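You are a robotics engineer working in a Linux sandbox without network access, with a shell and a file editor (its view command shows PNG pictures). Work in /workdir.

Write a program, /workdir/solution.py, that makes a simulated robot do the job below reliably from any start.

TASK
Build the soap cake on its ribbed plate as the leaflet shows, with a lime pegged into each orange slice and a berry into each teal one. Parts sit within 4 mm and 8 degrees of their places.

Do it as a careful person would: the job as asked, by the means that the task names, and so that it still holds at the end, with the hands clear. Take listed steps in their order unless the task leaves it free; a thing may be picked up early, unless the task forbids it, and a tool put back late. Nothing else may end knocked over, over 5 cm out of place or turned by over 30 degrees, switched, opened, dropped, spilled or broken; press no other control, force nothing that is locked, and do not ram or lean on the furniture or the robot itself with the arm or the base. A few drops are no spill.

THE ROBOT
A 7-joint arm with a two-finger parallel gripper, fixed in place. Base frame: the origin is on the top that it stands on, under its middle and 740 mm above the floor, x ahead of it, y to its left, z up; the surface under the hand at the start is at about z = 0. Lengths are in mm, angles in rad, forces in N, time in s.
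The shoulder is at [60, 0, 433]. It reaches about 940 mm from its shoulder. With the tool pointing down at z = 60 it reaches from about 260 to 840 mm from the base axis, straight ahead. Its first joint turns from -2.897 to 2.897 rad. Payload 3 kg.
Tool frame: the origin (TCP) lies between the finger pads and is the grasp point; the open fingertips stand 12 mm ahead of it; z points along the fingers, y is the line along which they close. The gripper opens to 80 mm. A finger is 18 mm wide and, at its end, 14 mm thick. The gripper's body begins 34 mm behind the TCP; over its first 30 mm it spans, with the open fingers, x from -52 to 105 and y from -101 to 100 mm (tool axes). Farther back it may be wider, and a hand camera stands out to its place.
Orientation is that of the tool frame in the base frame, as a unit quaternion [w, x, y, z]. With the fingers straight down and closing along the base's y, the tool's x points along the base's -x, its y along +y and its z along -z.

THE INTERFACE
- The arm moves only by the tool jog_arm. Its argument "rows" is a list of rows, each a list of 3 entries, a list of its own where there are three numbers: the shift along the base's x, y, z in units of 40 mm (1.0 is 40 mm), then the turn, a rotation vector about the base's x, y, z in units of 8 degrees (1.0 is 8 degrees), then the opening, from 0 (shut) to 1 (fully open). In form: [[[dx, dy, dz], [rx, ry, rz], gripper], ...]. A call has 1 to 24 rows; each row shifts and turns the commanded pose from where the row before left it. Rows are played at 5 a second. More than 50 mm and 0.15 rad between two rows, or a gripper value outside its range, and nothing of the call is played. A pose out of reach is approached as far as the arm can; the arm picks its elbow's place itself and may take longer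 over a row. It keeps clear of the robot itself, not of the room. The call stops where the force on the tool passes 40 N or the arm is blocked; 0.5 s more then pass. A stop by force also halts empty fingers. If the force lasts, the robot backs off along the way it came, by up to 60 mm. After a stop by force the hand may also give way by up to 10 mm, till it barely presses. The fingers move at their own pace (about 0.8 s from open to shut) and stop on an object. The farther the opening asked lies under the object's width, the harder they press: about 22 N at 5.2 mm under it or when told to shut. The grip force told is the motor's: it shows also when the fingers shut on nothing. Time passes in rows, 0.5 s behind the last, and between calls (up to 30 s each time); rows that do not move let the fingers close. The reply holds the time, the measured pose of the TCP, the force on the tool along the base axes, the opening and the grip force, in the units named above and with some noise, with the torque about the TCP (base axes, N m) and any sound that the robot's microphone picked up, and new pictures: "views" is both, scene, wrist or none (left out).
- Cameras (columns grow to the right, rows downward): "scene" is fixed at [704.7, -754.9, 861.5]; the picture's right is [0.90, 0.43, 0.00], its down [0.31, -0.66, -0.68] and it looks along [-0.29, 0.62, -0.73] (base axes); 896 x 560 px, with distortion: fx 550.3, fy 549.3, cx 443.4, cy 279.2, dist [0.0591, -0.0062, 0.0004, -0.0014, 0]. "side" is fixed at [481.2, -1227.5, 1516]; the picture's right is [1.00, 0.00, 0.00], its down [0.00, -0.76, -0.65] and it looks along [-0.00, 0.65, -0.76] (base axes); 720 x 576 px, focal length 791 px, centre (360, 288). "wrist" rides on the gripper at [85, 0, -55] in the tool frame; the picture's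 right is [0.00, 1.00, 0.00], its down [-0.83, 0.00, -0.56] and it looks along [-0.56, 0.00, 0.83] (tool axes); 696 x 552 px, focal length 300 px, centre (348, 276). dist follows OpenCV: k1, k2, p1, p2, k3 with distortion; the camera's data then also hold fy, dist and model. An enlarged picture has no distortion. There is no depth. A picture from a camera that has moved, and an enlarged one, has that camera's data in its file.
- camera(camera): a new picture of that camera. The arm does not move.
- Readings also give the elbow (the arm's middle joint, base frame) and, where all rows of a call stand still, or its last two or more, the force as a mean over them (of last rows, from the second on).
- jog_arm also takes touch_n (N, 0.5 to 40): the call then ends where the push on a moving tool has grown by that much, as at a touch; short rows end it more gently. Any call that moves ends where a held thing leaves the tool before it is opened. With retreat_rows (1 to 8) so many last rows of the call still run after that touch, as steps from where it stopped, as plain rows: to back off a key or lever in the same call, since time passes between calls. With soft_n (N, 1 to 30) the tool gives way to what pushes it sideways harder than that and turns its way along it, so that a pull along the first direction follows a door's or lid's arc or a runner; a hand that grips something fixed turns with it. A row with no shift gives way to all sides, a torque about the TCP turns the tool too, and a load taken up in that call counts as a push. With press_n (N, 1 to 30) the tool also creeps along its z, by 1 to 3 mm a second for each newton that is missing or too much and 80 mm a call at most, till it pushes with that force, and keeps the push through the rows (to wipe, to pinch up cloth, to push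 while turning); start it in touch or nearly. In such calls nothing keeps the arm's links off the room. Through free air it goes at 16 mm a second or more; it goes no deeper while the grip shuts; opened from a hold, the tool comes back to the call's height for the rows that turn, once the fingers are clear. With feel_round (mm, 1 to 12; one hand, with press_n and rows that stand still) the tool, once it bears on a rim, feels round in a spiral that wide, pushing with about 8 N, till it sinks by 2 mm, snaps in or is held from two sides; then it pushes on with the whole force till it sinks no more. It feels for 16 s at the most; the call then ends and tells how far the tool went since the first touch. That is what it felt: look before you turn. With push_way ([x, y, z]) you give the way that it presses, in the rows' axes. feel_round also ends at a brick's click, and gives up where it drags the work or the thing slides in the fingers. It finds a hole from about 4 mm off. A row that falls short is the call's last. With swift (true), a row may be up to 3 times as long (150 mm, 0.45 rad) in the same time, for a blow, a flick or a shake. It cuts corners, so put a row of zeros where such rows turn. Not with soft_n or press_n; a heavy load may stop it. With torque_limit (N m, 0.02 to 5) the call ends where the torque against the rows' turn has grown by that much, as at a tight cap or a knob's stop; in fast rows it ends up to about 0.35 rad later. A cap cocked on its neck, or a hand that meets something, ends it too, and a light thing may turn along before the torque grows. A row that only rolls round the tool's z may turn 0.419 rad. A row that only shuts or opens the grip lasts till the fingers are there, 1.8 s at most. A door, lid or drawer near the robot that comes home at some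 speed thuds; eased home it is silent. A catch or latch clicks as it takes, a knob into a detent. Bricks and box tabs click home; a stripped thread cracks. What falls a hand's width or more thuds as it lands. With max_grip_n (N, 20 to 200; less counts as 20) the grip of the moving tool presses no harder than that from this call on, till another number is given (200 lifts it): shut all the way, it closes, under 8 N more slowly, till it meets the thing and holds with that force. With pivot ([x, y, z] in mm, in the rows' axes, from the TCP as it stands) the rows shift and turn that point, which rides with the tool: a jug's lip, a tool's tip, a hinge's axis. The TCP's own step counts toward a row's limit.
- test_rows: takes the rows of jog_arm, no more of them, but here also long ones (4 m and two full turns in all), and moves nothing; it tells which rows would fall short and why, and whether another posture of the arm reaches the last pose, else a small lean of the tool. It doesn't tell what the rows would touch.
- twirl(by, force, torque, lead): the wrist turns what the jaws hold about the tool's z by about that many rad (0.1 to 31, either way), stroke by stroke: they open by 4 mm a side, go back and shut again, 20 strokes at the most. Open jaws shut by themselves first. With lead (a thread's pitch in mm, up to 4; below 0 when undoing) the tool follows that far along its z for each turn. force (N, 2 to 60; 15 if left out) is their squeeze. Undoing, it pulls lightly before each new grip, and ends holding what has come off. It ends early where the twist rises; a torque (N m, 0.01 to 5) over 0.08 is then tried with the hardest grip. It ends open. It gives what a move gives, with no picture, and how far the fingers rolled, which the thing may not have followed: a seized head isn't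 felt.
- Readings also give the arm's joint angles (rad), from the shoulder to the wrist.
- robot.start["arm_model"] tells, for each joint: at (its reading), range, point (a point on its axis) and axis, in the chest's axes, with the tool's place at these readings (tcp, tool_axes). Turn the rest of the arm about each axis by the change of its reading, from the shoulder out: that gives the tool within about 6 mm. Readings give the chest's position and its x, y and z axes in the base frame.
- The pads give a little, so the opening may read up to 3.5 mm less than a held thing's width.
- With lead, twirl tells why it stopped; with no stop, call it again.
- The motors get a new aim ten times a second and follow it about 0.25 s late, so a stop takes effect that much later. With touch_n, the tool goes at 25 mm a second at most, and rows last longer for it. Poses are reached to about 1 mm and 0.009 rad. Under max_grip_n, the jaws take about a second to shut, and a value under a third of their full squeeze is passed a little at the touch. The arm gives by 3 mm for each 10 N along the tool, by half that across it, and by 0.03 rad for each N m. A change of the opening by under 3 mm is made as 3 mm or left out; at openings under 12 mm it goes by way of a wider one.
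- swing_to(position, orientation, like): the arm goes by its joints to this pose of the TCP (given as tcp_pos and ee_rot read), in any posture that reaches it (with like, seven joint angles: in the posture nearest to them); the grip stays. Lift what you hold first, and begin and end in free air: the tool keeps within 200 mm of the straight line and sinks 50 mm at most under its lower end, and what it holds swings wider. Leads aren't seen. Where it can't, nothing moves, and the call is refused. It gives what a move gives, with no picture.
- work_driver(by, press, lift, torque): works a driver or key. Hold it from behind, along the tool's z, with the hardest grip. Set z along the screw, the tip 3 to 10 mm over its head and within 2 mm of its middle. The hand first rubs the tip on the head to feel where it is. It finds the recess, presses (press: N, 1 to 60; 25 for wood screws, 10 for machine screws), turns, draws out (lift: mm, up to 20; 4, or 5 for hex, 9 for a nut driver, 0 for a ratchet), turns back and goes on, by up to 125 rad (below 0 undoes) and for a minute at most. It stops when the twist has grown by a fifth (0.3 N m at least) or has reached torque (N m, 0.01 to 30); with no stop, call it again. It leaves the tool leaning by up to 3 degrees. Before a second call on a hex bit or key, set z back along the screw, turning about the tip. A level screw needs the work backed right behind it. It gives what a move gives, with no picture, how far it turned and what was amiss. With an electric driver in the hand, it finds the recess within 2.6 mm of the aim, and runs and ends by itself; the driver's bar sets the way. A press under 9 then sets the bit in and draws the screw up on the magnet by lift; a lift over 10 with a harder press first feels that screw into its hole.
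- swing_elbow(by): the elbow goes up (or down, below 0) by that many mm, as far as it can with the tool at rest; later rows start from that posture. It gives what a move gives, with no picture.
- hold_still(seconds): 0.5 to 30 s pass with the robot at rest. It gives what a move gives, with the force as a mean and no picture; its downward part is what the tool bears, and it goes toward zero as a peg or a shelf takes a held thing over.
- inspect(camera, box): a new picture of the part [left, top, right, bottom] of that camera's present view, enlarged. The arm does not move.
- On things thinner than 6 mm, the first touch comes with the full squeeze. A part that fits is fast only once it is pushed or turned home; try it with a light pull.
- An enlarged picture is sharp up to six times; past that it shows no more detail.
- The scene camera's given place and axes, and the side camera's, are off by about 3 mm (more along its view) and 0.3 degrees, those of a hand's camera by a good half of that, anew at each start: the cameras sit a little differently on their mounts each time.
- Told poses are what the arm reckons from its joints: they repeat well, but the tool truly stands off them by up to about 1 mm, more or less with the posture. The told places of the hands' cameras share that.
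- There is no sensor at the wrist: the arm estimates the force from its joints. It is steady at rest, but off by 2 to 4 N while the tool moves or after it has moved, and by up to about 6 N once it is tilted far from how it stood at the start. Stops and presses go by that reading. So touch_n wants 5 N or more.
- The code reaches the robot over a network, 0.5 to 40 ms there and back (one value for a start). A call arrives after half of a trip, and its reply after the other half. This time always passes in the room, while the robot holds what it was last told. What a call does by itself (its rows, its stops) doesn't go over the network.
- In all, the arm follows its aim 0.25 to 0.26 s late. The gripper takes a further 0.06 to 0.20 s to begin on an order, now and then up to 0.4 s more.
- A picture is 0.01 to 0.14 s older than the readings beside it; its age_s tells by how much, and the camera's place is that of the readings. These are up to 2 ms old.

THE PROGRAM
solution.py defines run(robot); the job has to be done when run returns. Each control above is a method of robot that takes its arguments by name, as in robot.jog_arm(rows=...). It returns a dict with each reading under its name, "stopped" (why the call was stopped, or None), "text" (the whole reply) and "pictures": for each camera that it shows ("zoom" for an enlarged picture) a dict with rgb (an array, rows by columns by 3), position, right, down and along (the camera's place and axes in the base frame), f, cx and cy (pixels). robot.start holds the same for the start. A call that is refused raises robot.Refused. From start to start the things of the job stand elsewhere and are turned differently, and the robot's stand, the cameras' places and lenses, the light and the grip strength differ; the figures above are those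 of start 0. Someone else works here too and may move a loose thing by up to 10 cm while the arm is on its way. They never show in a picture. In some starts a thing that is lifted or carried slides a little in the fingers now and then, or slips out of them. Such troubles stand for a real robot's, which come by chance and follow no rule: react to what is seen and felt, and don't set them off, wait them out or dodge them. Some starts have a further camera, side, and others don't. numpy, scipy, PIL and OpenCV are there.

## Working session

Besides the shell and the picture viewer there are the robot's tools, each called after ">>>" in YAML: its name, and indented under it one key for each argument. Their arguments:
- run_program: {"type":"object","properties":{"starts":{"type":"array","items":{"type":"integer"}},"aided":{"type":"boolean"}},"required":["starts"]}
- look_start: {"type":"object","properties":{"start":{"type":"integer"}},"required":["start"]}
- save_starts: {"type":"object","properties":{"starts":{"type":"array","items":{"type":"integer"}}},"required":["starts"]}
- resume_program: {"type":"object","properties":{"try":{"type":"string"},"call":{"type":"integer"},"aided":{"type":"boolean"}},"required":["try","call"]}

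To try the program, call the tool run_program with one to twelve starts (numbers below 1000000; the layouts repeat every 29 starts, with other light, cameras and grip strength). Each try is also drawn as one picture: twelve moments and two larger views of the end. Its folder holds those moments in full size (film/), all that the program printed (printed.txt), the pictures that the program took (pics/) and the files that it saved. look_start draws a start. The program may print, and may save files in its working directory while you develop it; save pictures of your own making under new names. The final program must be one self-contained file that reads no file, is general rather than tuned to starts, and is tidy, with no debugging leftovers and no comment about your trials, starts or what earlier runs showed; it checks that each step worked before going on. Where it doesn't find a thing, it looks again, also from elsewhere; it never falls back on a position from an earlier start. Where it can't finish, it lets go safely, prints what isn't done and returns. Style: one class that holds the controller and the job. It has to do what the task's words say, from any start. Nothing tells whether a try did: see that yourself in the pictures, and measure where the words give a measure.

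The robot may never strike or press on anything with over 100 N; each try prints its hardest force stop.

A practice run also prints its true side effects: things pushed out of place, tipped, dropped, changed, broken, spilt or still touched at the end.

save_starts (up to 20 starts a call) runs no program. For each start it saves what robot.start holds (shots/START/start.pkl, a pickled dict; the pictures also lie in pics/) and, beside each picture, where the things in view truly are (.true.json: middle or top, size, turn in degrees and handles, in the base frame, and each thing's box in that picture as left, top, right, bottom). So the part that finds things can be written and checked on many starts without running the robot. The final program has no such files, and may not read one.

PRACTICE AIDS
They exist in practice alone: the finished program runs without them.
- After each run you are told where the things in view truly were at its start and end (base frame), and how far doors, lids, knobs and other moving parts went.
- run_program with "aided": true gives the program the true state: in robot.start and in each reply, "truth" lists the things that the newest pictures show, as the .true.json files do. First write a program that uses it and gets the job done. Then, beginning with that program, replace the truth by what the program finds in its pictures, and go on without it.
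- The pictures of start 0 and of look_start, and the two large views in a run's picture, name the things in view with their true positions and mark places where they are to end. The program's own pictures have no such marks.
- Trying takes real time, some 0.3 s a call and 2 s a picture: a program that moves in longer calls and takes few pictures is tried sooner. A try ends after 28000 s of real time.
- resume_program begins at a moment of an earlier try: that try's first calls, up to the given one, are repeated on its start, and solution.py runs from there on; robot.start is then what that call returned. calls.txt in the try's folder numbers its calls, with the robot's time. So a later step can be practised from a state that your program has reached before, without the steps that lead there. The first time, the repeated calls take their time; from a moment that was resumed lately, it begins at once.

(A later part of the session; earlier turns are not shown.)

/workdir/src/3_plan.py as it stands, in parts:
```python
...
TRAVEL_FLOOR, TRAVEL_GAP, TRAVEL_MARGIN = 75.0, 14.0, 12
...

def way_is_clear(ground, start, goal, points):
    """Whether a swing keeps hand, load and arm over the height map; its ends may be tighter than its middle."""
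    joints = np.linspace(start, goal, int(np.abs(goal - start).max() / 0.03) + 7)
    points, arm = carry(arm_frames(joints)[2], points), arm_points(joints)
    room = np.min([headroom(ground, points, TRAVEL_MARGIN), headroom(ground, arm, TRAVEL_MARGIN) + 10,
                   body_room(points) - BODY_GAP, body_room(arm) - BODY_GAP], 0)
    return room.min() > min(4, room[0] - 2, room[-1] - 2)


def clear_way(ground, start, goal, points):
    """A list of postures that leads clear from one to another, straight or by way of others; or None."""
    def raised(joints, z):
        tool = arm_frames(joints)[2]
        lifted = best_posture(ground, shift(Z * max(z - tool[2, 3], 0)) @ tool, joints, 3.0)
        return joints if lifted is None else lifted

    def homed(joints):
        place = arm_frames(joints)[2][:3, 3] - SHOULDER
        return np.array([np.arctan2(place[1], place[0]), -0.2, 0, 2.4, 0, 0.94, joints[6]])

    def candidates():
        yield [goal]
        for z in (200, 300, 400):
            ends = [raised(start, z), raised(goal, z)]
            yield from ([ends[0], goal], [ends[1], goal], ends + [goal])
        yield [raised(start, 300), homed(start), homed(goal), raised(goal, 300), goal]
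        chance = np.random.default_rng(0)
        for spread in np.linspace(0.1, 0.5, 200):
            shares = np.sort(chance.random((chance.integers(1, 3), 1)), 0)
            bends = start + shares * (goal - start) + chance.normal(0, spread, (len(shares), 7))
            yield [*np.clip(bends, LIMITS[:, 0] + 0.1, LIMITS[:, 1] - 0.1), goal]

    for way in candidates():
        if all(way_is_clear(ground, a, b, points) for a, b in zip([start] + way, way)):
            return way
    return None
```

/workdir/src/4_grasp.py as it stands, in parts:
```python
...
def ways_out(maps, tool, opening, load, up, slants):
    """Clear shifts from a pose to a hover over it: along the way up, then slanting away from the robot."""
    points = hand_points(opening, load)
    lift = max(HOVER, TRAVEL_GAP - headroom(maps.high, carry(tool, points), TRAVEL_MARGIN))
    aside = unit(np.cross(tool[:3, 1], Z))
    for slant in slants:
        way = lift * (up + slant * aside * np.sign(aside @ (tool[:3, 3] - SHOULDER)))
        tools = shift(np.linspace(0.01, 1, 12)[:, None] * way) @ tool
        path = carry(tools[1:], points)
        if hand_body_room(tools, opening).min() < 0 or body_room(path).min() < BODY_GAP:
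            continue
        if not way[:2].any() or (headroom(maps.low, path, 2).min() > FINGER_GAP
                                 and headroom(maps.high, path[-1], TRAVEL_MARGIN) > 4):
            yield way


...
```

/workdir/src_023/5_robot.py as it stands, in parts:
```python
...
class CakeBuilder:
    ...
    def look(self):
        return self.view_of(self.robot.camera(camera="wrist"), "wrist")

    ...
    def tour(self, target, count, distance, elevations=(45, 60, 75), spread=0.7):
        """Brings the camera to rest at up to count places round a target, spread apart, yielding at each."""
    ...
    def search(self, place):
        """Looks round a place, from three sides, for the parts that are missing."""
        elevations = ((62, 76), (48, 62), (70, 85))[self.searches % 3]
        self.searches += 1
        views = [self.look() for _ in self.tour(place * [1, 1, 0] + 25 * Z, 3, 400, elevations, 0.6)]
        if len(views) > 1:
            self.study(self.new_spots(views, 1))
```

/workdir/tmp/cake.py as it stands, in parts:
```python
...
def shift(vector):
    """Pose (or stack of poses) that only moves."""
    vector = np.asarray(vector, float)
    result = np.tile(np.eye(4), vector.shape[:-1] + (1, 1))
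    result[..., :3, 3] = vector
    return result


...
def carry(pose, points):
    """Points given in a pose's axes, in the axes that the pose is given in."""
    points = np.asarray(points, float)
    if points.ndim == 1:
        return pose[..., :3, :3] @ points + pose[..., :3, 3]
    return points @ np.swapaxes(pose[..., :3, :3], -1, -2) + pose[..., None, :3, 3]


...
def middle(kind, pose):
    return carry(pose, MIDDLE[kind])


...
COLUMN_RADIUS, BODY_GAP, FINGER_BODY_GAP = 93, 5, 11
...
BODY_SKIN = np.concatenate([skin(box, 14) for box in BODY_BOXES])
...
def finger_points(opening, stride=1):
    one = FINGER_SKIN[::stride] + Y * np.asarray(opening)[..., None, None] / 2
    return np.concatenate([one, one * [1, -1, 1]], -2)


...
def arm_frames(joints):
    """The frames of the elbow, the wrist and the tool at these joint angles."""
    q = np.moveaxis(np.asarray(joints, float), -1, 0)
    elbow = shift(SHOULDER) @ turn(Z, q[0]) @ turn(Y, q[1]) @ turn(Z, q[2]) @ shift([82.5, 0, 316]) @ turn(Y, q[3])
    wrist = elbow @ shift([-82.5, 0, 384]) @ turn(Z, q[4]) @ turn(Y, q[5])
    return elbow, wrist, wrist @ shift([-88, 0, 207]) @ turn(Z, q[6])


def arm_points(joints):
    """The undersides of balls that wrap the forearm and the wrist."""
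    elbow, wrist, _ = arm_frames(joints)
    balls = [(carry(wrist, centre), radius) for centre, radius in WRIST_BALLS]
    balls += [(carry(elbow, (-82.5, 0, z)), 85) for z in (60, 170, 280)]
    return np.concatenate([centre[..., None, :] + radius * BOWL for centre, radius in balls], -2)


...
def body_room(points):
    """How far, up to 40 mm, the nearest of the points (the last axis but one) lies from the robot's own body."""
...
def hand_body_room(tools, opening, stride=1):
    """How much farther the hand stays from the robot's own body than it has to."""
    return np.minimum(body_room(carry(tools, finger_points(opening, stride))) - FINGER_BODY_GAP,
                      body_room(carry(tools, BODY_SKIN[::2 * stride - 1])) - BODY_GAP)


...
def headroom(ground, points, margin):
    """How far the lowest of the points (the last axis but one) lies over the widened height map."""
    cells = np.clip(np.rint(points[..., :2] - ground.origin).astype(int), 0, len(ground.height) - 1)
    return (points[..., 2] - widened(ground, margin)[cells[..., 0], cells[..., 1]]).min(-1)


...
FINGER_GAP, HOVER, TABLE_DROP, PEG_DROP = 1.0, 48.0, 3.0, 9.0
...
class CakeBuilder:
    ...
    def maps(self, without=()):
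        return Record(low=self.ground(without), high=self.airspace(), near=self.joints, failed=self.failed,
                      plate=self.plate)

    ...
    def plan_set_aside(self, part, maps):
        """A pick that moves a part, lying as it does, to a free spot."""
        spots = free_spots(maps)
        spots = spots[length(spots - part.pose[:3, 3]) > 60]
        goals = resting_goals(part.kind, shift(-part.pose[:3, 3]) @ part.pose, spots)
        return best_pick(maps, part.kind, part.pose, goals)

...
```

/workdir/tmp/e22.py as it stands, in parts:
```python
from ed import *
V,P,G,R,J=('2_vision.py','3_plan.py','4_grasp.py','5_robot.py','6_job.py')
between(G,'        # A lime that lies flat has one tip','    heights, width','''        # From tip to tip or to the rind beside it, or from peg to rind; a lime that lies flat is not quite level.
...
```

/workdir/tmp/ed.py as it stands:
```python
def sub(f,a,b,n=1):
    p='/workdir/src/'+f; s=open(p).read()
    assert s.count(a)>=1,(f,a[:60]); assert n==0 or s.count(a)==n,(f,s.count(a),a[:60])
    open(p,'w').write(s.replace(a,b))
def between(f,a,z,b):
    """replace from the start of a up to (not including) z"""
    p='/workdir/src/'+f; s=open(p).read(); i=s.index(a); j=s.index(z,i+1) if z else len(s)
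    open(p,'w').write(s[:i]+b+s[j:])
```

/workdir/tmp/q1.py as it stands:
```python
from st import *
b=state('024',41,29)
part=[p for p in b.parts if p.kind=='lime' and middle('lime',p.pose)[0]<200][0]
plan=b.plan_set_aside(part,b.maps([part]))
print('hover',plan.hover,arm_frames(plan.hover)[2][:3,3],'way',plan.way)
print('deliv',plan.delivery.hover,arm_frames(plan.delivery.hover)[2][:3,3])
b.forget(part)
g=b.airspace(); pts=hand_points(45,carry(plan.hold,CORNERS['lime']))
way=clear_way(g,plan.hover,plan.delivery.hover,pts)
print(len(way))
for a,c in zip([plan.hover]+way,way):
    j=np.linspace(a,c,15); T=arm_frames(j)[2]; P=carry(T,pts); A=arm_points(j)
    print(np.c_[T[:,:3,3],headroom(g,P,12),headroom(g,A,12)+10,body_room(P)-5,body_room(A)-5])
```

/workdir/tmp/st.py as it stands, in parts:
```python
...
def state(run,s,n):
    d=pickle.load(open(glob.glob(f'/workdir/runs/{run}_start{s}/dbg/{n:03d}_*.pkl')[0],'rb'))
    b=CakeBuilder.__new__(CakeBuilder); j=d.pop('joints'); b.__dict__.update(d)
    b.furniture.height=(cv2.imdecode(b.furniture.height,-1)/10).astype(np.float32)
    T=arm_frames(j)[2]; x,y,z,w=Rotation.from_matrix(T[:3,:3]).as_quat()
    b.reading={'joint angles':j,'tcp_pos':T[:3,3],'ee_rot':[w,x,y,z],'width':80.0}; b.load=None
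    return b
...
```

View /workdir/runs/024_start41/film.png

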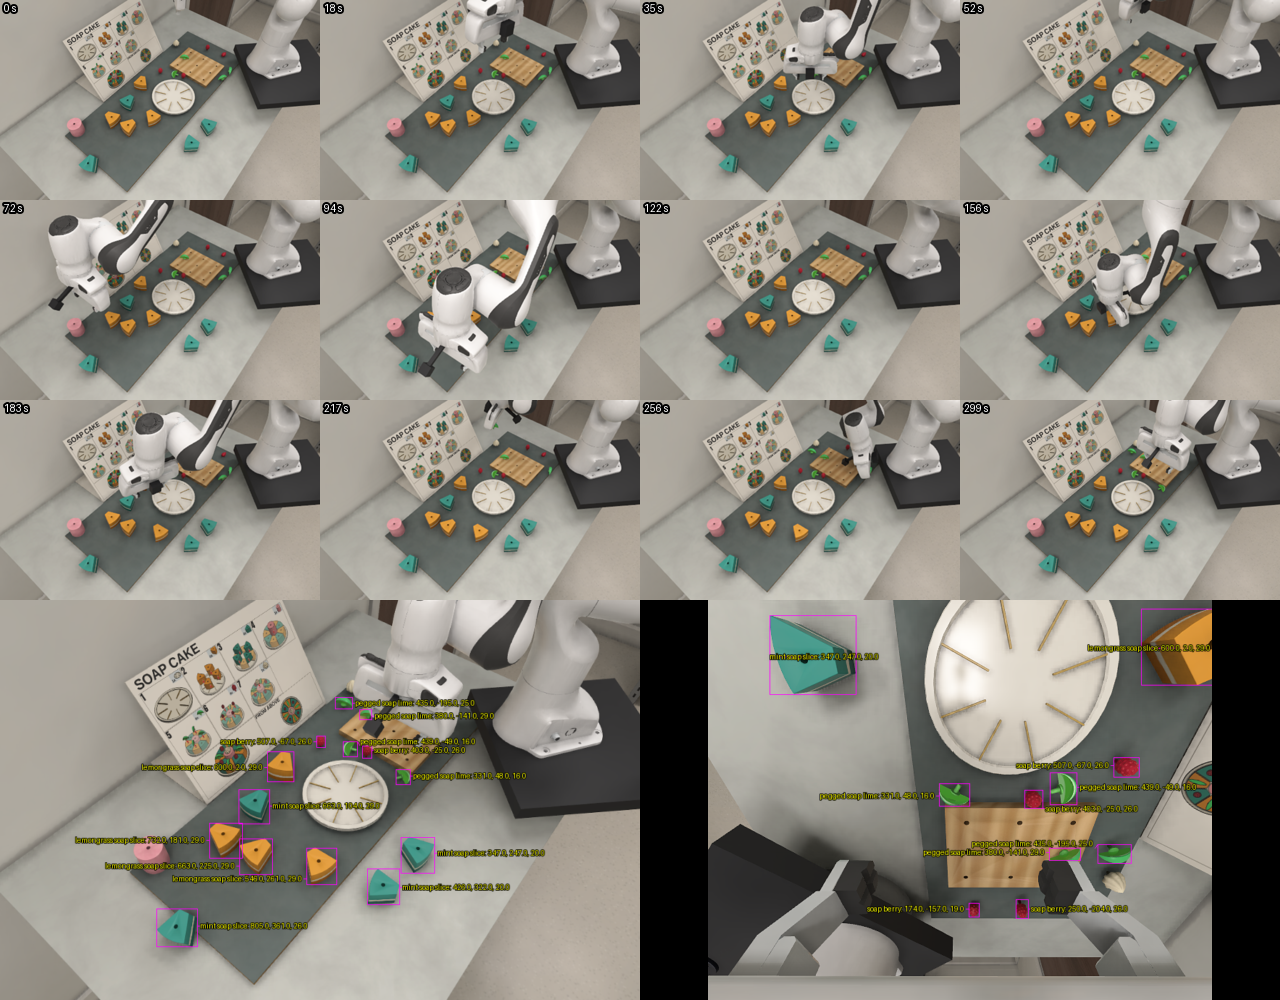

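```bash
cd /workdir && python - <<'E'
import sys; sys.path.insert(0,'tmp')
from ed import *
between('src/3_plan.py','def way_is_clear','def clear_way','''def way_is_clear(ground, way, points):
    """Whether swings through postures keep hand, load and arm over the height map; the ends may be a little tight."""
    joints = np.concatenate([np.linspace(a, b, int(np.abs(b - a).max() / 0.03) + 7) for a, b in zip(way, way[1:])])
    points, arm = carry(arm_frames(joints)[2], points), arm_points(joints)
    room = np.min([headroom(ground, points, TRAVEL_MARGIN), headroom(ground, arm, TRAVEL_MARGIN) + 10,
                   body_room(points) - BODY_GAP, body_room(arm) - BODY_GAP], 0)
    return (room > np.minimum(np.clip(room[-1] - 2, -2, 4), room[0] - 2 + 0.5 * np.arange(len(room)))).all()


''')
sub('src/3_plan.py','''    for way in candidates():
        if all(way_is_clear(ground, a, b, points) for a, b in zip([start] + way, way)):
            return way
    return None
''','''    return next((way for way in candidates() if way_is_clear(ground, [start] + way, points)), None)
''')
E
sed -n '/def way_is_clear/,/^# ----/p' src/3_plan.py; sh tmp/build.sh; cd tmp; python q1.py | head -40; cd ..; python tmp/lg.py 024 21 -a 158 196 | cut -c1-250; python tmp/lg.py 024 30 -a 165 203 | cut -c1-250
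```

```text
def way_is_clear(ground, start, goal, points):
    """Whether a swing keeps hand, load and arm over the height map; its ends may be tighter than its middle."""
    joints = np.linspace(start, goal, int(np.abs(goal - start).max() / 0.03) + 7)
    points, arm = carry(arm_frames(joints)[2], points), arm_points(joints)
    room = np.min([headroom(ground, points, TRAVEL_MARGIN), headroom(ground, arm, TRAVEL_MARGIN) + 10,
                   body_room(points) - BODY_GAP, body_room(arm) - BODY_GAP], 0)
    return room.min() > min(4, room[0] - 2, room[-1] - 2)


def clear_way(ground, start, goal, points):
    """A list of postures that leads clear from one to another, straight or by way of others; or None."""
    def raised(joints, z):
        tool = arm_frames(joints)[2]
        lifted = best_posture(ground, shift(Z * max(z - tool[2, 3], 0)) @ tool, joints, 3.0)
        return joints if lifted is None else lifted

    def homed(joints):
        place = arm_frames(joints)[2][:3, 3] - SHOULDER
        return np.array([np.arctan2(place[1], place[0]), -0.2, 0, 2.4, 0, 0.94, joints[6]])

    def candidates():
        yield [goal]
        for z in (200, 300, 400):
            ends = [raised(start, z), raised(goal, z)]
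            yield from ([ends[0], goal], [ends[1], goal], ends + [goal])
        yield [raised(start, 300), homed(start), homed(goal), raised(goal, 300), goal]
        chance = np.random.default_rng(0)
        for spread in np.linspace(0.1, 0.5, 200):
            shares = np.sort(chance.random((chance.integers(1, 3), 1)), 0)
            bends = start + shares * (goal - start) + chance.normal(0, spread, (len(shares), 7))
            yield [*np.clip(bends, LIMITS[:, 0] + 0.1, LIMITS[:, 1] - 0.1), goal]

    for way in candidates():
        if all(way_is_clear(ground, a, b, points) for a, b in zip([start] + way, way)):
            return way
    return None


hover [ 0.33  0.72 -0.78  2.74 -2.17 -0.53 -1.12] [188.34 -40.55 112.21] way [ 0.    0.   80.27]
deliv [ 1.01  0.96 -0.45  1.7  -0.06  0.32  1.14] [656.68 378.95 112.21]
3
[[188.34 -40.55 112.21  14.   135.1    7.34  35.  ]
 [207.87 -41.21 102.5    3.74 132.7   22.99  35.  ]
 [227.81 -40.55  93.46  -5.77 126.19  35.    35.  ]
 [248.04 -38.55  85.11 -14.53 119.99  35.    35.  ]
 [268.44 -35.16  77.46 -22.53 114.13  35.    35.  ]
 [288.89 -30.37  70.51 -29.76 108.62  35.    35.  ]
 [309.26 -24.17  64.26 -36.23 103.47  35.    35.  ]
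 [329.42 -16.57  58.71 -41.94  98.71  35.    35.  ]
 [349.26  -7.57  53.84 -46.92  94.34  35.    35.  ]
 [368.65   2.79  49.65 -51.16  90.38  35.    35.  ]
 [387.47  14.48  46.11 -54.73  86.83  35.    35.  ]
 [405.61  27.45  43.22 -57.62  83.7   35.    35.  ]
 [422.96  41.67  40.94 -59.85  80.99  35.    35.  ]
 [439.43  57.05  39.26 -61.46  78.72  35.    35.  ]
 [454.91  73.54  38.14 -62.48  76.87  35.    35.  ]]
[[454.91  73.54  38.14 -62.48  76.87  35.    35.  ]
 [466.91  70.8   41.27 -59.26  79.38  35.    35.  ]
 [478.8   67.88  44.67 -55.75  82.1   35.    35.  ]
 [490.57  64.8   48.34 -51.96  85.01  35.    35.  ]
 [502.21  61.56  52.28 -47.9   88.12  35.    35.  ]
 [513.7   58.15  56.47 -43.57  91.43  35.    35.  ]
 [525.05  54.59  60.91 -38.99  94.94  35.    35.  ]
 [536.24  50.88  65.61 -34.16  98.64  35.    35.  ]
 [547.27  47.03  70.54 -29.08 102.53  35.    35.  ]
 [558.12  43.03  75.71 -23.75 106.61  35.    35.  ]
 [568.8   38.91  81.11 -18.53 110.88  35.    35.  ]
 [579.28  34.65  86.74 -13.78 115.34  35.    35.  ]
 [589.57  30.28  92.58  -8.75 119.97  35.    35.  ]
 [599.66  25.79  98.64  -3.43 124.78  35.    35.  ]
 [609.55  21.18 104.89   2.19 129.77  35.    35.  ]]
[[609.55  21.18 104.89   2.19 129.77  35.    35.  ]
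 [626.65  41.14 107.11   3.65 130.08  35.    35.  ]
 [641.81  62.39 109.36   5.58 130.64  35.    35.  ]
 [654.96  84.81 111.55   7.44 131.42  35.    35.  ]
 [666.04 108.28 113.56   9.15 132.36  35.    35.  ]
 [675.   132.69 115.33  11.05 133.4   35.    35.  ]
 [681.8  157.94 116.78  13.08 134.49  35.    35.  ]
 160 rec orange [345.5 238.3 20.3] t0 h48 sup 0.74 n3 #1
 160 rec orange [840.2 331.8 24.7] t20 h171 sup 0.88 n3 #2
 160 rec orange [753. 176.6 27.9] t0 h146 sup 0.93 n3 #3
 160 rec orange [644.7 156.2 29.1] t0 h49 sup 0.85 n4 #4
 160 rec teal [455.2 444.5 20.4] t0 h-50 sup 0.72 n4 #5
 160 rec teal [604.8 -18.3 28.9] t0 h32 sup 0.91 n3 #6
 160 rec teal [665.7 244.6 28.9] t0 h135 sup 0.80 n3 #7
 160 rec teal [600.4 283. 28.9] t0 h151 sup 0.83 n3 #8
 160 rec core [874.9 195.1 37.3] t0 h-2 sup 0.95 n5 #9
 160 rec lime [166.9 -37.4 16.5] t0 h-102 sup 0.97 n4 #10
 160 rec lime [245.1 60.8 8.9] t85 h-26 sup 1.01 n4 #11
 160 rec lime [ 504.5 -144.2 25.2] t0 h97 sup 0.92 n3 #12
 160 rec lime [ 471.3 -131.2 15.2] t97 h140 sup 0.92 n3 #13
 160 rec berry [404.1 -3.7 16.5] t0 h-1 sup 0.81 n3 #14
 160 rec berry [500.7 -67.7 25.3] t0 h-3 sup 0.96 n3 #15
 160 rec berry [ 383.6 -210.8 26.2] t0 h3 sup 0.99 n3 #16
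 160 rec berry [293. 146.6 16.9] t0 h1 sup 0.92 n4 #17
 160 rec cream [ 248.2 -209.3 31.1] t0 h4 sup 0.92 n5 #18
 160 survey 18 plate [464.5 85.4] corr [1.1 2.2 0.5] gains [0.9 0.9 1. ]
 160 PICK lime [166.9 -37.4 16.5] t0 h-102 cost 15.9 w12/22 [191. -42. 33.] lean 20 cam -20 sl 0 way [116. -25.] -> [655. 65. 9.] t0 l20 6s #19 call 165
 181 fit reach_for lime #20 d [0.2 0.6 0.1] r [-0.1 0.1 0.4] sup 0.99
 190 descend to 0.0 short 6.7 err [ 7.1 -1.2] 0.3deg F [ 1.1 1. -1.3] STOP
 194 SEARCH [167. -37. 0.] {'lime': 1}
 194 ### Setback: the fingers missed a lime part.
 194 CUT #21 18
 194 ### The cake is complete.
 167 rec orange [627.8 -15. 28.8] t0 h-45 sup 0.58 n3 #1
 167 rec orange [865.8 211. 29.4] t0 h43 sup 0.78 n5 #2
 167 rec orange [839.3 331.4 24.2] t17 h155 sup 0.49 n3 #3
 167 rec orange [553.7 212.4 28.9] t0 h-68 sup 0.76 n3 #4
 167 rec teal [445.3 280.9 23.4] t11 h-107 sup 0.74 n4 #5
 167 rec teal [577.7 405. 23.7] t15 h-98 sup 0.81 n3 #6
 167 rec teal [664.4 133.6 29.3] t0 h-123 sup 0.89 n4 #7
 167 rec teal [738.6 175.2 29.2] t0 h-128 sup 0.84 n3 #8
 167 rec core [715.4 280.1 37.9] t0 h3 sup 0.94 n3 #9
 167 rec lime [175.4 11.3 15.7] t0 h-42 sup 1.05 n3 #10
 167 rec lime [483.4 -93.4 25.1] t0 h-171 sup 1.00 n3 #11
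 167 rec lime [533.6 -51.7 25.5] t0 h-126 sup 1.06 n3 #12
 167 rec lime [172.7 -66.7 25. ] t0 h-178 sup 1.05 n5 #13
 167 rec berry [410. -31.2 25.6] t0 h4 sup 0.95 n3 #14
 167 rec berry [ 496. -145.6 25.7] t0 h2 sup 0.95 n3 #15
 167 rec berry [200.5 77.5 9.2] t90 h122 sup 0.86 n3 #16
 167 rec berry [ 368.7 -258.5 25.5] t0 h-3 sup 0.97 n5 #17
 167 rec cream [ 291.2 -227.1 30.1] t0 h0 sup 0.98 n3 #18
 167 survey 18 plate [466. 86.2] corr [-2. 3.3 2.5] gains [0.8 0.8 0.9]
 167 PICK lime [175.4 11.3 15.7] t0 h-42 cost 11.1 w19/27 [183. 15. 31.] lean 60 cam 60 sl -0 way [21. 11.] -> [ 311. -294. 9.] t0 l60 2s #19 call 164
 189 fit reach_for lime #20 d [ 0.7 -0. -0. ] r [-0. -0. -0.1] sup 1.00
 196 descend to 0.0 short 0.6 err [-0.4 0.5] 0.3deg F [ 3.2 -0.2 -3.9]
 198 closed 0.0 6.5
 201 SEARCH [176. 11. -0.] {'lime': 1}
 201 ### Setback: the fingers missed a lime part.
 201 PICK lime [172.7 -66.7 25. ] t0 h-178 cost 7.2 w45/53 [174. -69. 33.] lean 41 cam 39 sl 11 way [ 21. -15.] -> [ 311. -294. 9.] t0 l41 2s #21 call 176Traceback (most recent call last):
  File "<stdin>", line 3, in <module>
  File "/workdir/tmp/ed.py", line 7, in between
    p='/workdir/src/'+f; s=open(p).read(); i=s.index(a); j=s.index(z,i+1) if z else len(s)
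                           ~~~~^^^
FileNotFoundError: [Errno 2] No such file or directory: '/workdir/src/src/3_plan.py'
```

View /workdir/runs/024_start21/film.png

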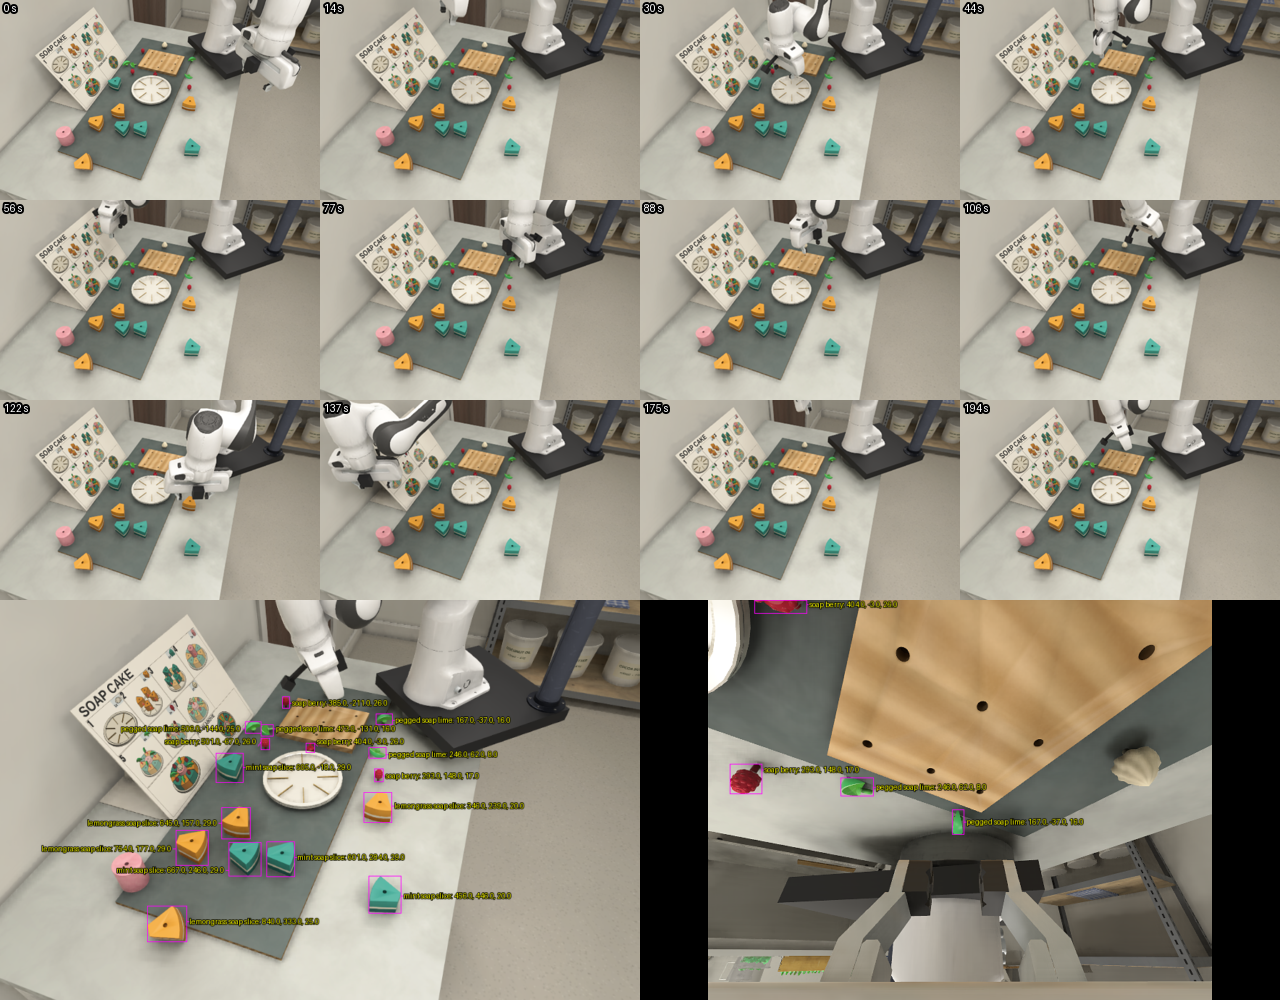

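```bash
cd /workdir && python - <<'E'
import sys; sys.path.insert(0,'tmp')
from ed import *
between('3_plan.py','def way_is_clear','def clear_way','''def way_is_clear(ground, way, points):
    """Whether swings through postures keep hand, load and arm over the height map; the ends may be a little tight."""
    joints = np.concatenate([np.linspace(a, b, int(np.abs(b - a).max() / 0.03) + 7) for a, b in zip(way, way[1:])])
    points, arm = carry(arm_frames(joints)[2], points), arm_points(joints)
    room = np.min([headroom(ground, points, TRAVEL_MARGIN), headroom(ground, arm, TRAVEL_MARGIN) + 10,
                   body_room(points) - BODY_GAP, body_room(arm) - BODY_GAP], 0)
    return (room > np.minimum(np.clip(room[-1] - 2, -2, 4), room[0] - 2 + 0.5 * np.arange(len(room)))).all()


''')
sub('3_plan.py','''    for way in candidates():
        if all(way_is_clear(ground, a, b, points) for a, b in zip([start] + way, way)):
            return way
    return None
''','''    return next((way for way in candidates() if way_is_clear(ground, [start] + way, points)), None)
''')
E
sh tmp/build.sh; cd tmp; python q1.py | head -60 | cut -c1-80| awk 'NR<4 || NR%4==0'; cat > q2.py <<'E'
from st import *
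for s in (21,79):
    b=state('024',s,19)
    part=[p for p in b.parts if p.kind=='lime' and middle('lime',p.pose)[0]<200][0]
    m=b.maps([part]); plan=b.plan_set_aside(part,m)
    print(plan.tool,plan.way,plan.opening)
    for h in (0,3,7,10,15,20):
        T=shift(plan.way*h/plan.way[2])@plan.tool
        F=carry(T,finger_points(plan.opening)); B=carry(T,BODY_SKIN)
        print(h,'fingers head',[round(float(headroom(m.low,F,k)),1) for k in (0,1,2,4,6)],'body',[round(float(headroom(m.low,B,k)),1) for k in (0,2,4,6)],'slab',body_room(F),body_room(B),'lowest',F[F[:,2].argmin()])
    o=m.low.origin.astype(int); H=m.low.height
    for y in range(-60,-15,4): print(y,''.join('#' if H[x-o[0],y-o[1]]>20 else '.' if H[x-o[0],y-o[1]]>5 else ' ' for x in range(170,230)))
E
python q2.py; grep -n "stopped" ../runs/024_start21/log.txt ../runs/024_start79/log.txt | cut -c1-400; ls ../shots/21* ../shots/21/pics
```

```text
hover [ 0.33  0.72 -0.78  2.74 -2.17 -0.53 -1.12] [188.34 -40.55 112.21] way [ 0
deliv [ 1.01  0.96 -0.45  1.7  -0.06  0.32  1.14] [656.68 378.95 112.21]
2
[[188.34 -40.55 112.21  14.   135.1    7.34  35.  ]
 [252.93 -43.36 108.84   9.18 144.23  35.    35.  ]
 [319.51 -44.04 115.84  15.28 155.97  35.    35.  ]
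 [386.33 -42.98 133.73  32.87 175.07  35.    35.  ]
 [463.99 -31.97 141.32  40.66 180.74  35.    35.  ]
 [614.2   46.96 137.68  35.75 164.43  35.    35.  ]
 [690.69 177.22 140.06  36.21 152.85  35.    35.  ]
 [675.4  336.79 121.28  23.39 137.24  35.    35.  ]
[[  0.92  -0.21  -0.33 190.57]
 [ -0.19  -0.98   0.07 -42.41]
 [ -0.34   0.    -0.94  32.95]
 [  0.     0.     0.     1.  ]] [116.33 -24.66  99.09] 22.06666666664253
0 fingers head [9.2, 9.2, 5.6, 1.6, -6.4] body [14.2, 14.2, 14.2, 14.2] slab 33.341562594040596 5.501945998147704 lowest [200.02 -18.82  18.59]
3 fingers head [8.6, 4.6, 0.6, -3.4, -3.4] body [17.2, 17.2, 17.2, 17.2] slab 35.6581182299535 9.023670353061107 lowest [203.54 -19.57  21.59]
7 fingers head [0.6, 0.6, 0.6, 0.6, 0.6] body [21.2, 21.2, 21.2, 21.2] slab 38.91693938079396 13.719302826278948 lowest [208.24 -20.57  25.59]
10 fingers head [3.6, 3.6, 3.6, 3.6, 3.6] body [24.2, 24.2, 24.2, 24.2] slab 40.0 17.38103960008112 lowest [211.76 -21.31  28.59]
15 fingers head [8.6, 8.6, 8.6, 8.6, 8.6] body [29.2, 29.2, 29.2, 29.2] slab 40.0 24.2066714940058 lowest [217.63 -22.56  33.59]
20 fingers head [13.6, 13.6, 13.6, 13.6, 13.6] body [34.2, 34.2, 34.2, 34.2] slab 40.0 31.444051354252892 lowest [223.5  -23.8   38.59]
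-60 ....................................########################
-56 ........................................####################
-52    .........................................################
-48        .........................................############
-44             ........................................########
-40                 ........................................####
-36                     ........................................
-32                         ....................................
-28                             ................................
-24                                 ............................
-20                                     ........................
-16                                         ....................
[[  0.92  -0.2   -0.33 191.72]
 [ -0.19  -0.98   0.07 -41.32]
 [ -0.34   0.    -0.94  32.58]
 [  0.     0.     0.     1.  ]] [116.85 -24.34  99.47] 22.06666666664253
0 fingers head [8.9, 8.9, 8.9, 1.2, -2.8] body [13.9, 13.9, 13.9, 13.9] slab 34.66512234513341 6.683007758149728 lowest [201.09 -17.7   18.22]
3 fingers head [8.2, 8.2, 0.2, -3.8, -3.8] body [16.9, 16.9, 16.9, 16.9] slab 36.98278875220581 10.207336123596178 lowest [204.61 -18.43  21.22]
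7 fingers head [0.2, 0.2, 0.2, 0.2, 0.2] body [20.9, 20.9, 20.9, 20.9] slab 40.0 14.906440610858084 lowest [209.31 -19.41  25.22]
10 fingers head [3.2, 3.2, 3.2, 3.2, 3.2] body [23.9, 23.9, 23.9, 23.9] slab 40.0 18.52124051479301 lowest [212.84 -20.15  28.22]
15 fingers head [8.2, 8.2, 8.2, 8.2, 8.2] body [28.9, 28.9, 28.9, 28.9] slab 40.0 25.245658177901657 lowest [218.71 -21.37  33.22]
20 fingers head [13.2, 13.2, 13.2, 13.2, 13.2] body [33.9, 33.9, 33.9, 33.9] slab 40.0 32.413810486943454 lowest [224.58 -22.59  38.22]
-60 .....................................#######################
-56 .........................................###################
-52    ..........................................###############
-48        ..........................................###########
-44            ..........................................#######
-40                 .........................................###
-36                     ........................................
-32                         ....................................
-28                             ................................
-24                                 ............................
-20                                     ........................
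-16                                         ....................
../runs/024_start21/log.txt:24:   189   stopped jog_arm stopped in row 2: the force on the tool changed by as much as was asked; the commanded pose now lies on the row's line, as far along as the tool got [1.1, 1.0, -1.3]
../runs/024_start79/log.txt:29:   202   stopped jog_arm stopped in row 2: the force on the tool changed by as much as was asked; the commanded pose now lies on the row's line, as far along as the tool got [0.3, -0.3, 0.1]
../shots/21:
pics
start.pkl

../shots/21/pics:
000_scene.json
000_scene.png
000_scene.true.json
000_side.json
000_side.png
000_side.true.json
000_wrist.json
000_wrist.png
000_wrist.true.json
```

```bash
cd /workdir && python - <<'E'
import sys; sys.path.insert(0,'tmp')
from ed import *
sub('4_grasp.py','''        tools = shift(np.linspace(0.01, 1, 12)[:, None] * way) @ tool
        path = carry(tools[1:], points)
        if hand_body_room(tools, opening).min() < 0 or body_room(path).min() < BODY_GAP:
            continue
        if not way[:2].any() or (headroom(maps.low, path, 2).min() > FINGER_GAP
                                 and headroom(maps.high, path[-1], TRAVEL_MARGIN) > 4):
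            yield way
''','''        shifts = np.linspace(0.1, 1, 20)[:, None] ** 2 * way
        tools = shift(shifts) @ tool
        path = carry(tools, points)
        if hand_body_room(tools, opening).min() < 0 or body_room(path[5:]).min() < BODY_GAP:
            continue
        if not slant and up is Z or (headroom(maps.high, path[-1], TRAVEL_MARGIN) > 4 and all(
                headroom(maps.low, path, 2) > np.minimum(shifts[:, 2] - 2, FINGER_GAP))):
            yield way
''')
sub('4_grasp.py','if not slant and up is Z or (headroom(maps.high, path[-1], TRAVEL_MARGIN) > 4 and all(\n                headroom(maps.low, path, 2) > np.minimum(shifts[:, 2] - 2, FINGER_GAP))):',
'if not way[:2].any() or (all(headroom(maps.low, path, 2) > np.minimum(shifts[:, 2] - 2, FINGER_GAP))\n                                 and headroom(maps.high, path[-1], TRAVEL_MARGIN) > 4):')
sub('5_robot.py','''        elevations = ((62, 76), (48, 62), (70, 85))[self.searches % 3]
        self.searches += 1
        views = [self.look() for _ in self.tour(place * [1, 1, 0] + 25 * Z, 3, 400, elevations, 0.6)]
        if len(views) > 1:
''','''        views = []
        for elevations in (((62, 76), (48, 62), (70, 85))[self.searches % 3], (35, 45)):
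            views += [self.look() for _ in self.tour(place * [1, 1, 0] + 25 * Z, 3 - len(views), 400, elevations, 0.6)]
        self.searches += 1
        if len(views) > 1:
''')
E
sh tmp/build.sh; cat tmp/sim.py; cat tmp/p8.py; grep -n "def headroom" -A16 src/2_vision.py; grep -n "def paint" -A22 src/2_vision.py
```

```text
"""offline plan simulation from the first saved state of a layout (tmp/states/N.pkl -> path)"""
from st import *
import os,time,re
def first_state(s):
    fs=[f for f in glob.glob('/workdir/runs/*/dbg/*_state.pkl') if int(re.search(r'start(\d+)',f)[1])==s]
    best=None
    for run in sorted({f.split('/')[3][:3] for f in fs})[::-1]:
        n=min(int(os.path.basename(f)[:3]) for f in fs if f.split('/')[3][:3]==run); b=state(run,s,n)
        if best is None or len(b.parts)>len(best.parts): best=b
    h=best.furniture.height; old=np.abs(h-BOARD_TOP)<.2; h[old]=MAT_TOP; sg=np.sign(carry(np.linalg.inv(best.mat),best.plate[:3,3])[1]); paint(best.furniture,carry(best.mat@shift([-220.5*sg,31.7*sg,0]),slab((162,210),BOARD_TOP)))
    return best
def desc(T): return f"lean {180-np.degrees(tilt(T)):.0f} cam {np.degrees(np.arcsin(np.clip(T[2,0],-1,1))):.0f} sl {np.degrees(np.arcsin(T[2,1])):.0f}"
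def simulate(s,b,thr=5):
    T0=time.time(); n=0; idle=0; b.study=lambda spots:None; b.failed=[]; rng=np.random.default_rng(s)
    while b.empty_slots() and idle<7:
        n+=1; t0=time.time(); k=b.empty_slots()[0].kind; due=[p for p in b.loose_parts() if p.kind==k]
        if not due:
            sl=b.empty_slots()[0]; print('   missing',sl.kind); b.parts.append(Record(kind=sl.kind,pose=sl.pose)); continue
        try: part,pick=b.next_pick()
        except RuntimeError as e:
            print('   FAIL',e,[(middle(k,p.pose).round(),int(np.degrees(tilt(p.pose)))) for p in due],f'{time.time()-t0:.0f}s'); continue
        b.forget(part); d=pick.delivery; new=Record(kind=part.kind,pose=d.goal)
        oncake=length((d.goal-b.plate)[:2,3])<70
        if tilt(d.goal)>.01:
            r=min(RESTS[part.kind],key=lambda r:abs(tilt(r)-tilt(d.goal))); up=d.goal[2,:3]; cands=(r@turn(Z,steps(72 if part.kind in ROUND else 2)))[:,2,:3]; want=cands[(cands@up).argmax()]
            ax=np.cross(want,up); new.pose=d.goal@turn(unit(ax),np.arcsin(length(ax)))
            if not oncake: new.pose[2,3]+=MAT_TOP-carry(new.pose,CORNERS[part.kind])[:,2].min()
        cake=any(sits_in(new,sl) for sl in b.slots); idle=0 if cake else idle+1
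        if not oncake: new.pose=turned_in_place(part.kind,new.pose,Z*rng.normal()*.1)
        if pick.cost>thr or not cake or time.time()-t0>10:
            print(f"   {part.kind} {middle(part.kind,part.pose).round()} t{np.degrees(tilt(part.pose)):.0f} c{pick.cost:.1f} w{pick.width:.0f}/{pick.opening:.0f} [{desc(pick.tool)}] -> {'cake' if oncake else d.goal[:2,3].round()} t{np.degrees(tilt(d.goal)):.0f} [{desc(d.tool)}] up {d.raised:.1f} {time.time()-t0:.0f}s".replace('. ',' ').replace('.]',']').replace(' sl 0','').replace(' sl -0',''))
        b.parts.append(new); b.reading['joint angles']=d.hover
    print(s,'moves',n,'left',len(b.empty_slots()),round(time.time()-T0),'s',flush=True)
if __name__=='__main__':
    for s in map(int,sys.argv[1:]): simulate(s,first_state(s))
from sim import *
CASES=[(2,445,-151),(2,160,-79),(4,224,-71),(6,207,-4),(11,451,-63),(12,179,-38),(19,471,-77),(21,167,-37),(21,245,61),(22,356,26),(22,214,6),(23,440,28),(27,182,-29),(16,175,-40),(13,180,6)]
def case(s,x,y,built=True):
    b=first_state(s); b.failed=[]
    if built:
        for sl in b.slots:
            if not sl.base:
                c=[p for p in b.loose_parts() if p.kind==sl.kind]
                if c: c[0].pose=sl.pose
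    return b,min(b.known('lime'),key=lambda p:length(middle('lime',p.pose)[:2]-(x,y)))
if __name__=='__main__':
    ims=[]
    for s,x,y in CASES:
        b,part=case(s,x,y); c=middle('lime',part.pose); g=b.ground(); paint(g,lattice(*STAND_BOXES[0])); i,j=(c[:2]-g.origin).astype(int)
        im=cv2.applyColorMap(np.clip(g.height[i-90:i+90,j-90:j+90]*5,0,255).astype(np.uint8),cv2.COLORMAP_TURBO)[::-1,::-1,::-1]
        im=cv2.resize(im,(270,270),interpolation=0); cv2.putText(im,f'{s} {c[0]:.0f},{c[1]:.0f} t{np.degrees(tilt(part.pose)):.0f}',(3,16),0,0.55,(255,255,255),2); ims.append(np.pad(im,((2,2),(2,2),(0,0))))
    sheet(ims,5)
428:def headroom(ground, points, margin):
429-    """How far the lowest of the points (the last axis but one) lies over the widened height map."""
430-    cells = np.clip(np.rint(points[..., :2] - ground.origin).astype(int), 0, len(ground.height) - 1)
431-    return (points[..., 2] - widened(ground, margin)[cells[..., 0], cells[..., 1]]).min(-1)
432-
433-
404:def paint(ground, corners):
405-    """Raises a height map to the top of a convex piece."""
406-    low = np.maximum(np.floor(corners.min(0)[:2] - ground.origin).astype(int), 0)
407-    high = np.minimum(np.ceil(corners.max(0)[:2] - ground.origin).astype(int) + 1, ground.height.shape)
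408-    if (high <= low).any():
409-        return
410-    x, y = np.ogrid[low[0]:high[0], low[1]:high[1]]
411-    x, y = x + ground.origin[0], y + ground.origin[1]
412-    top, bottom = np.full(high - low, corners[:, 2].max()), np.full(high - low, -1e3)
413-    for a, b, c, d in np.unique(ConvexHull(corners).equations.round(4), axis=0):
414-        level = -(a * x + b * y + d) / (c if abs(c) > 1e-3 else 1e-3)
415-        top, bottom = (top, np.maximum(bottom, level)) if c < -1e-3 else (np.minimum(top, level), bottom)
416-    window = ground.height[low[0]:high[0], low[1]:high[1]]
417-    window[:] = np.where(top >= bottom - 0.5, np.maximum(window, top), window)
418-
419-
420-def widened(ground, margin):
421-    """The height map with everything on it grown sideways by a margin."""
422-    if margin not in ground.grown:
423-        disc = cv2.getStructuringElement(cv2.MORPH_ELLIPSE, (2 * margin + 1,) * 2)
424-        ground.grown[margin] = cv2.dilate(ground.height, disc)
425-    return ground.grown[margin]
426-
```

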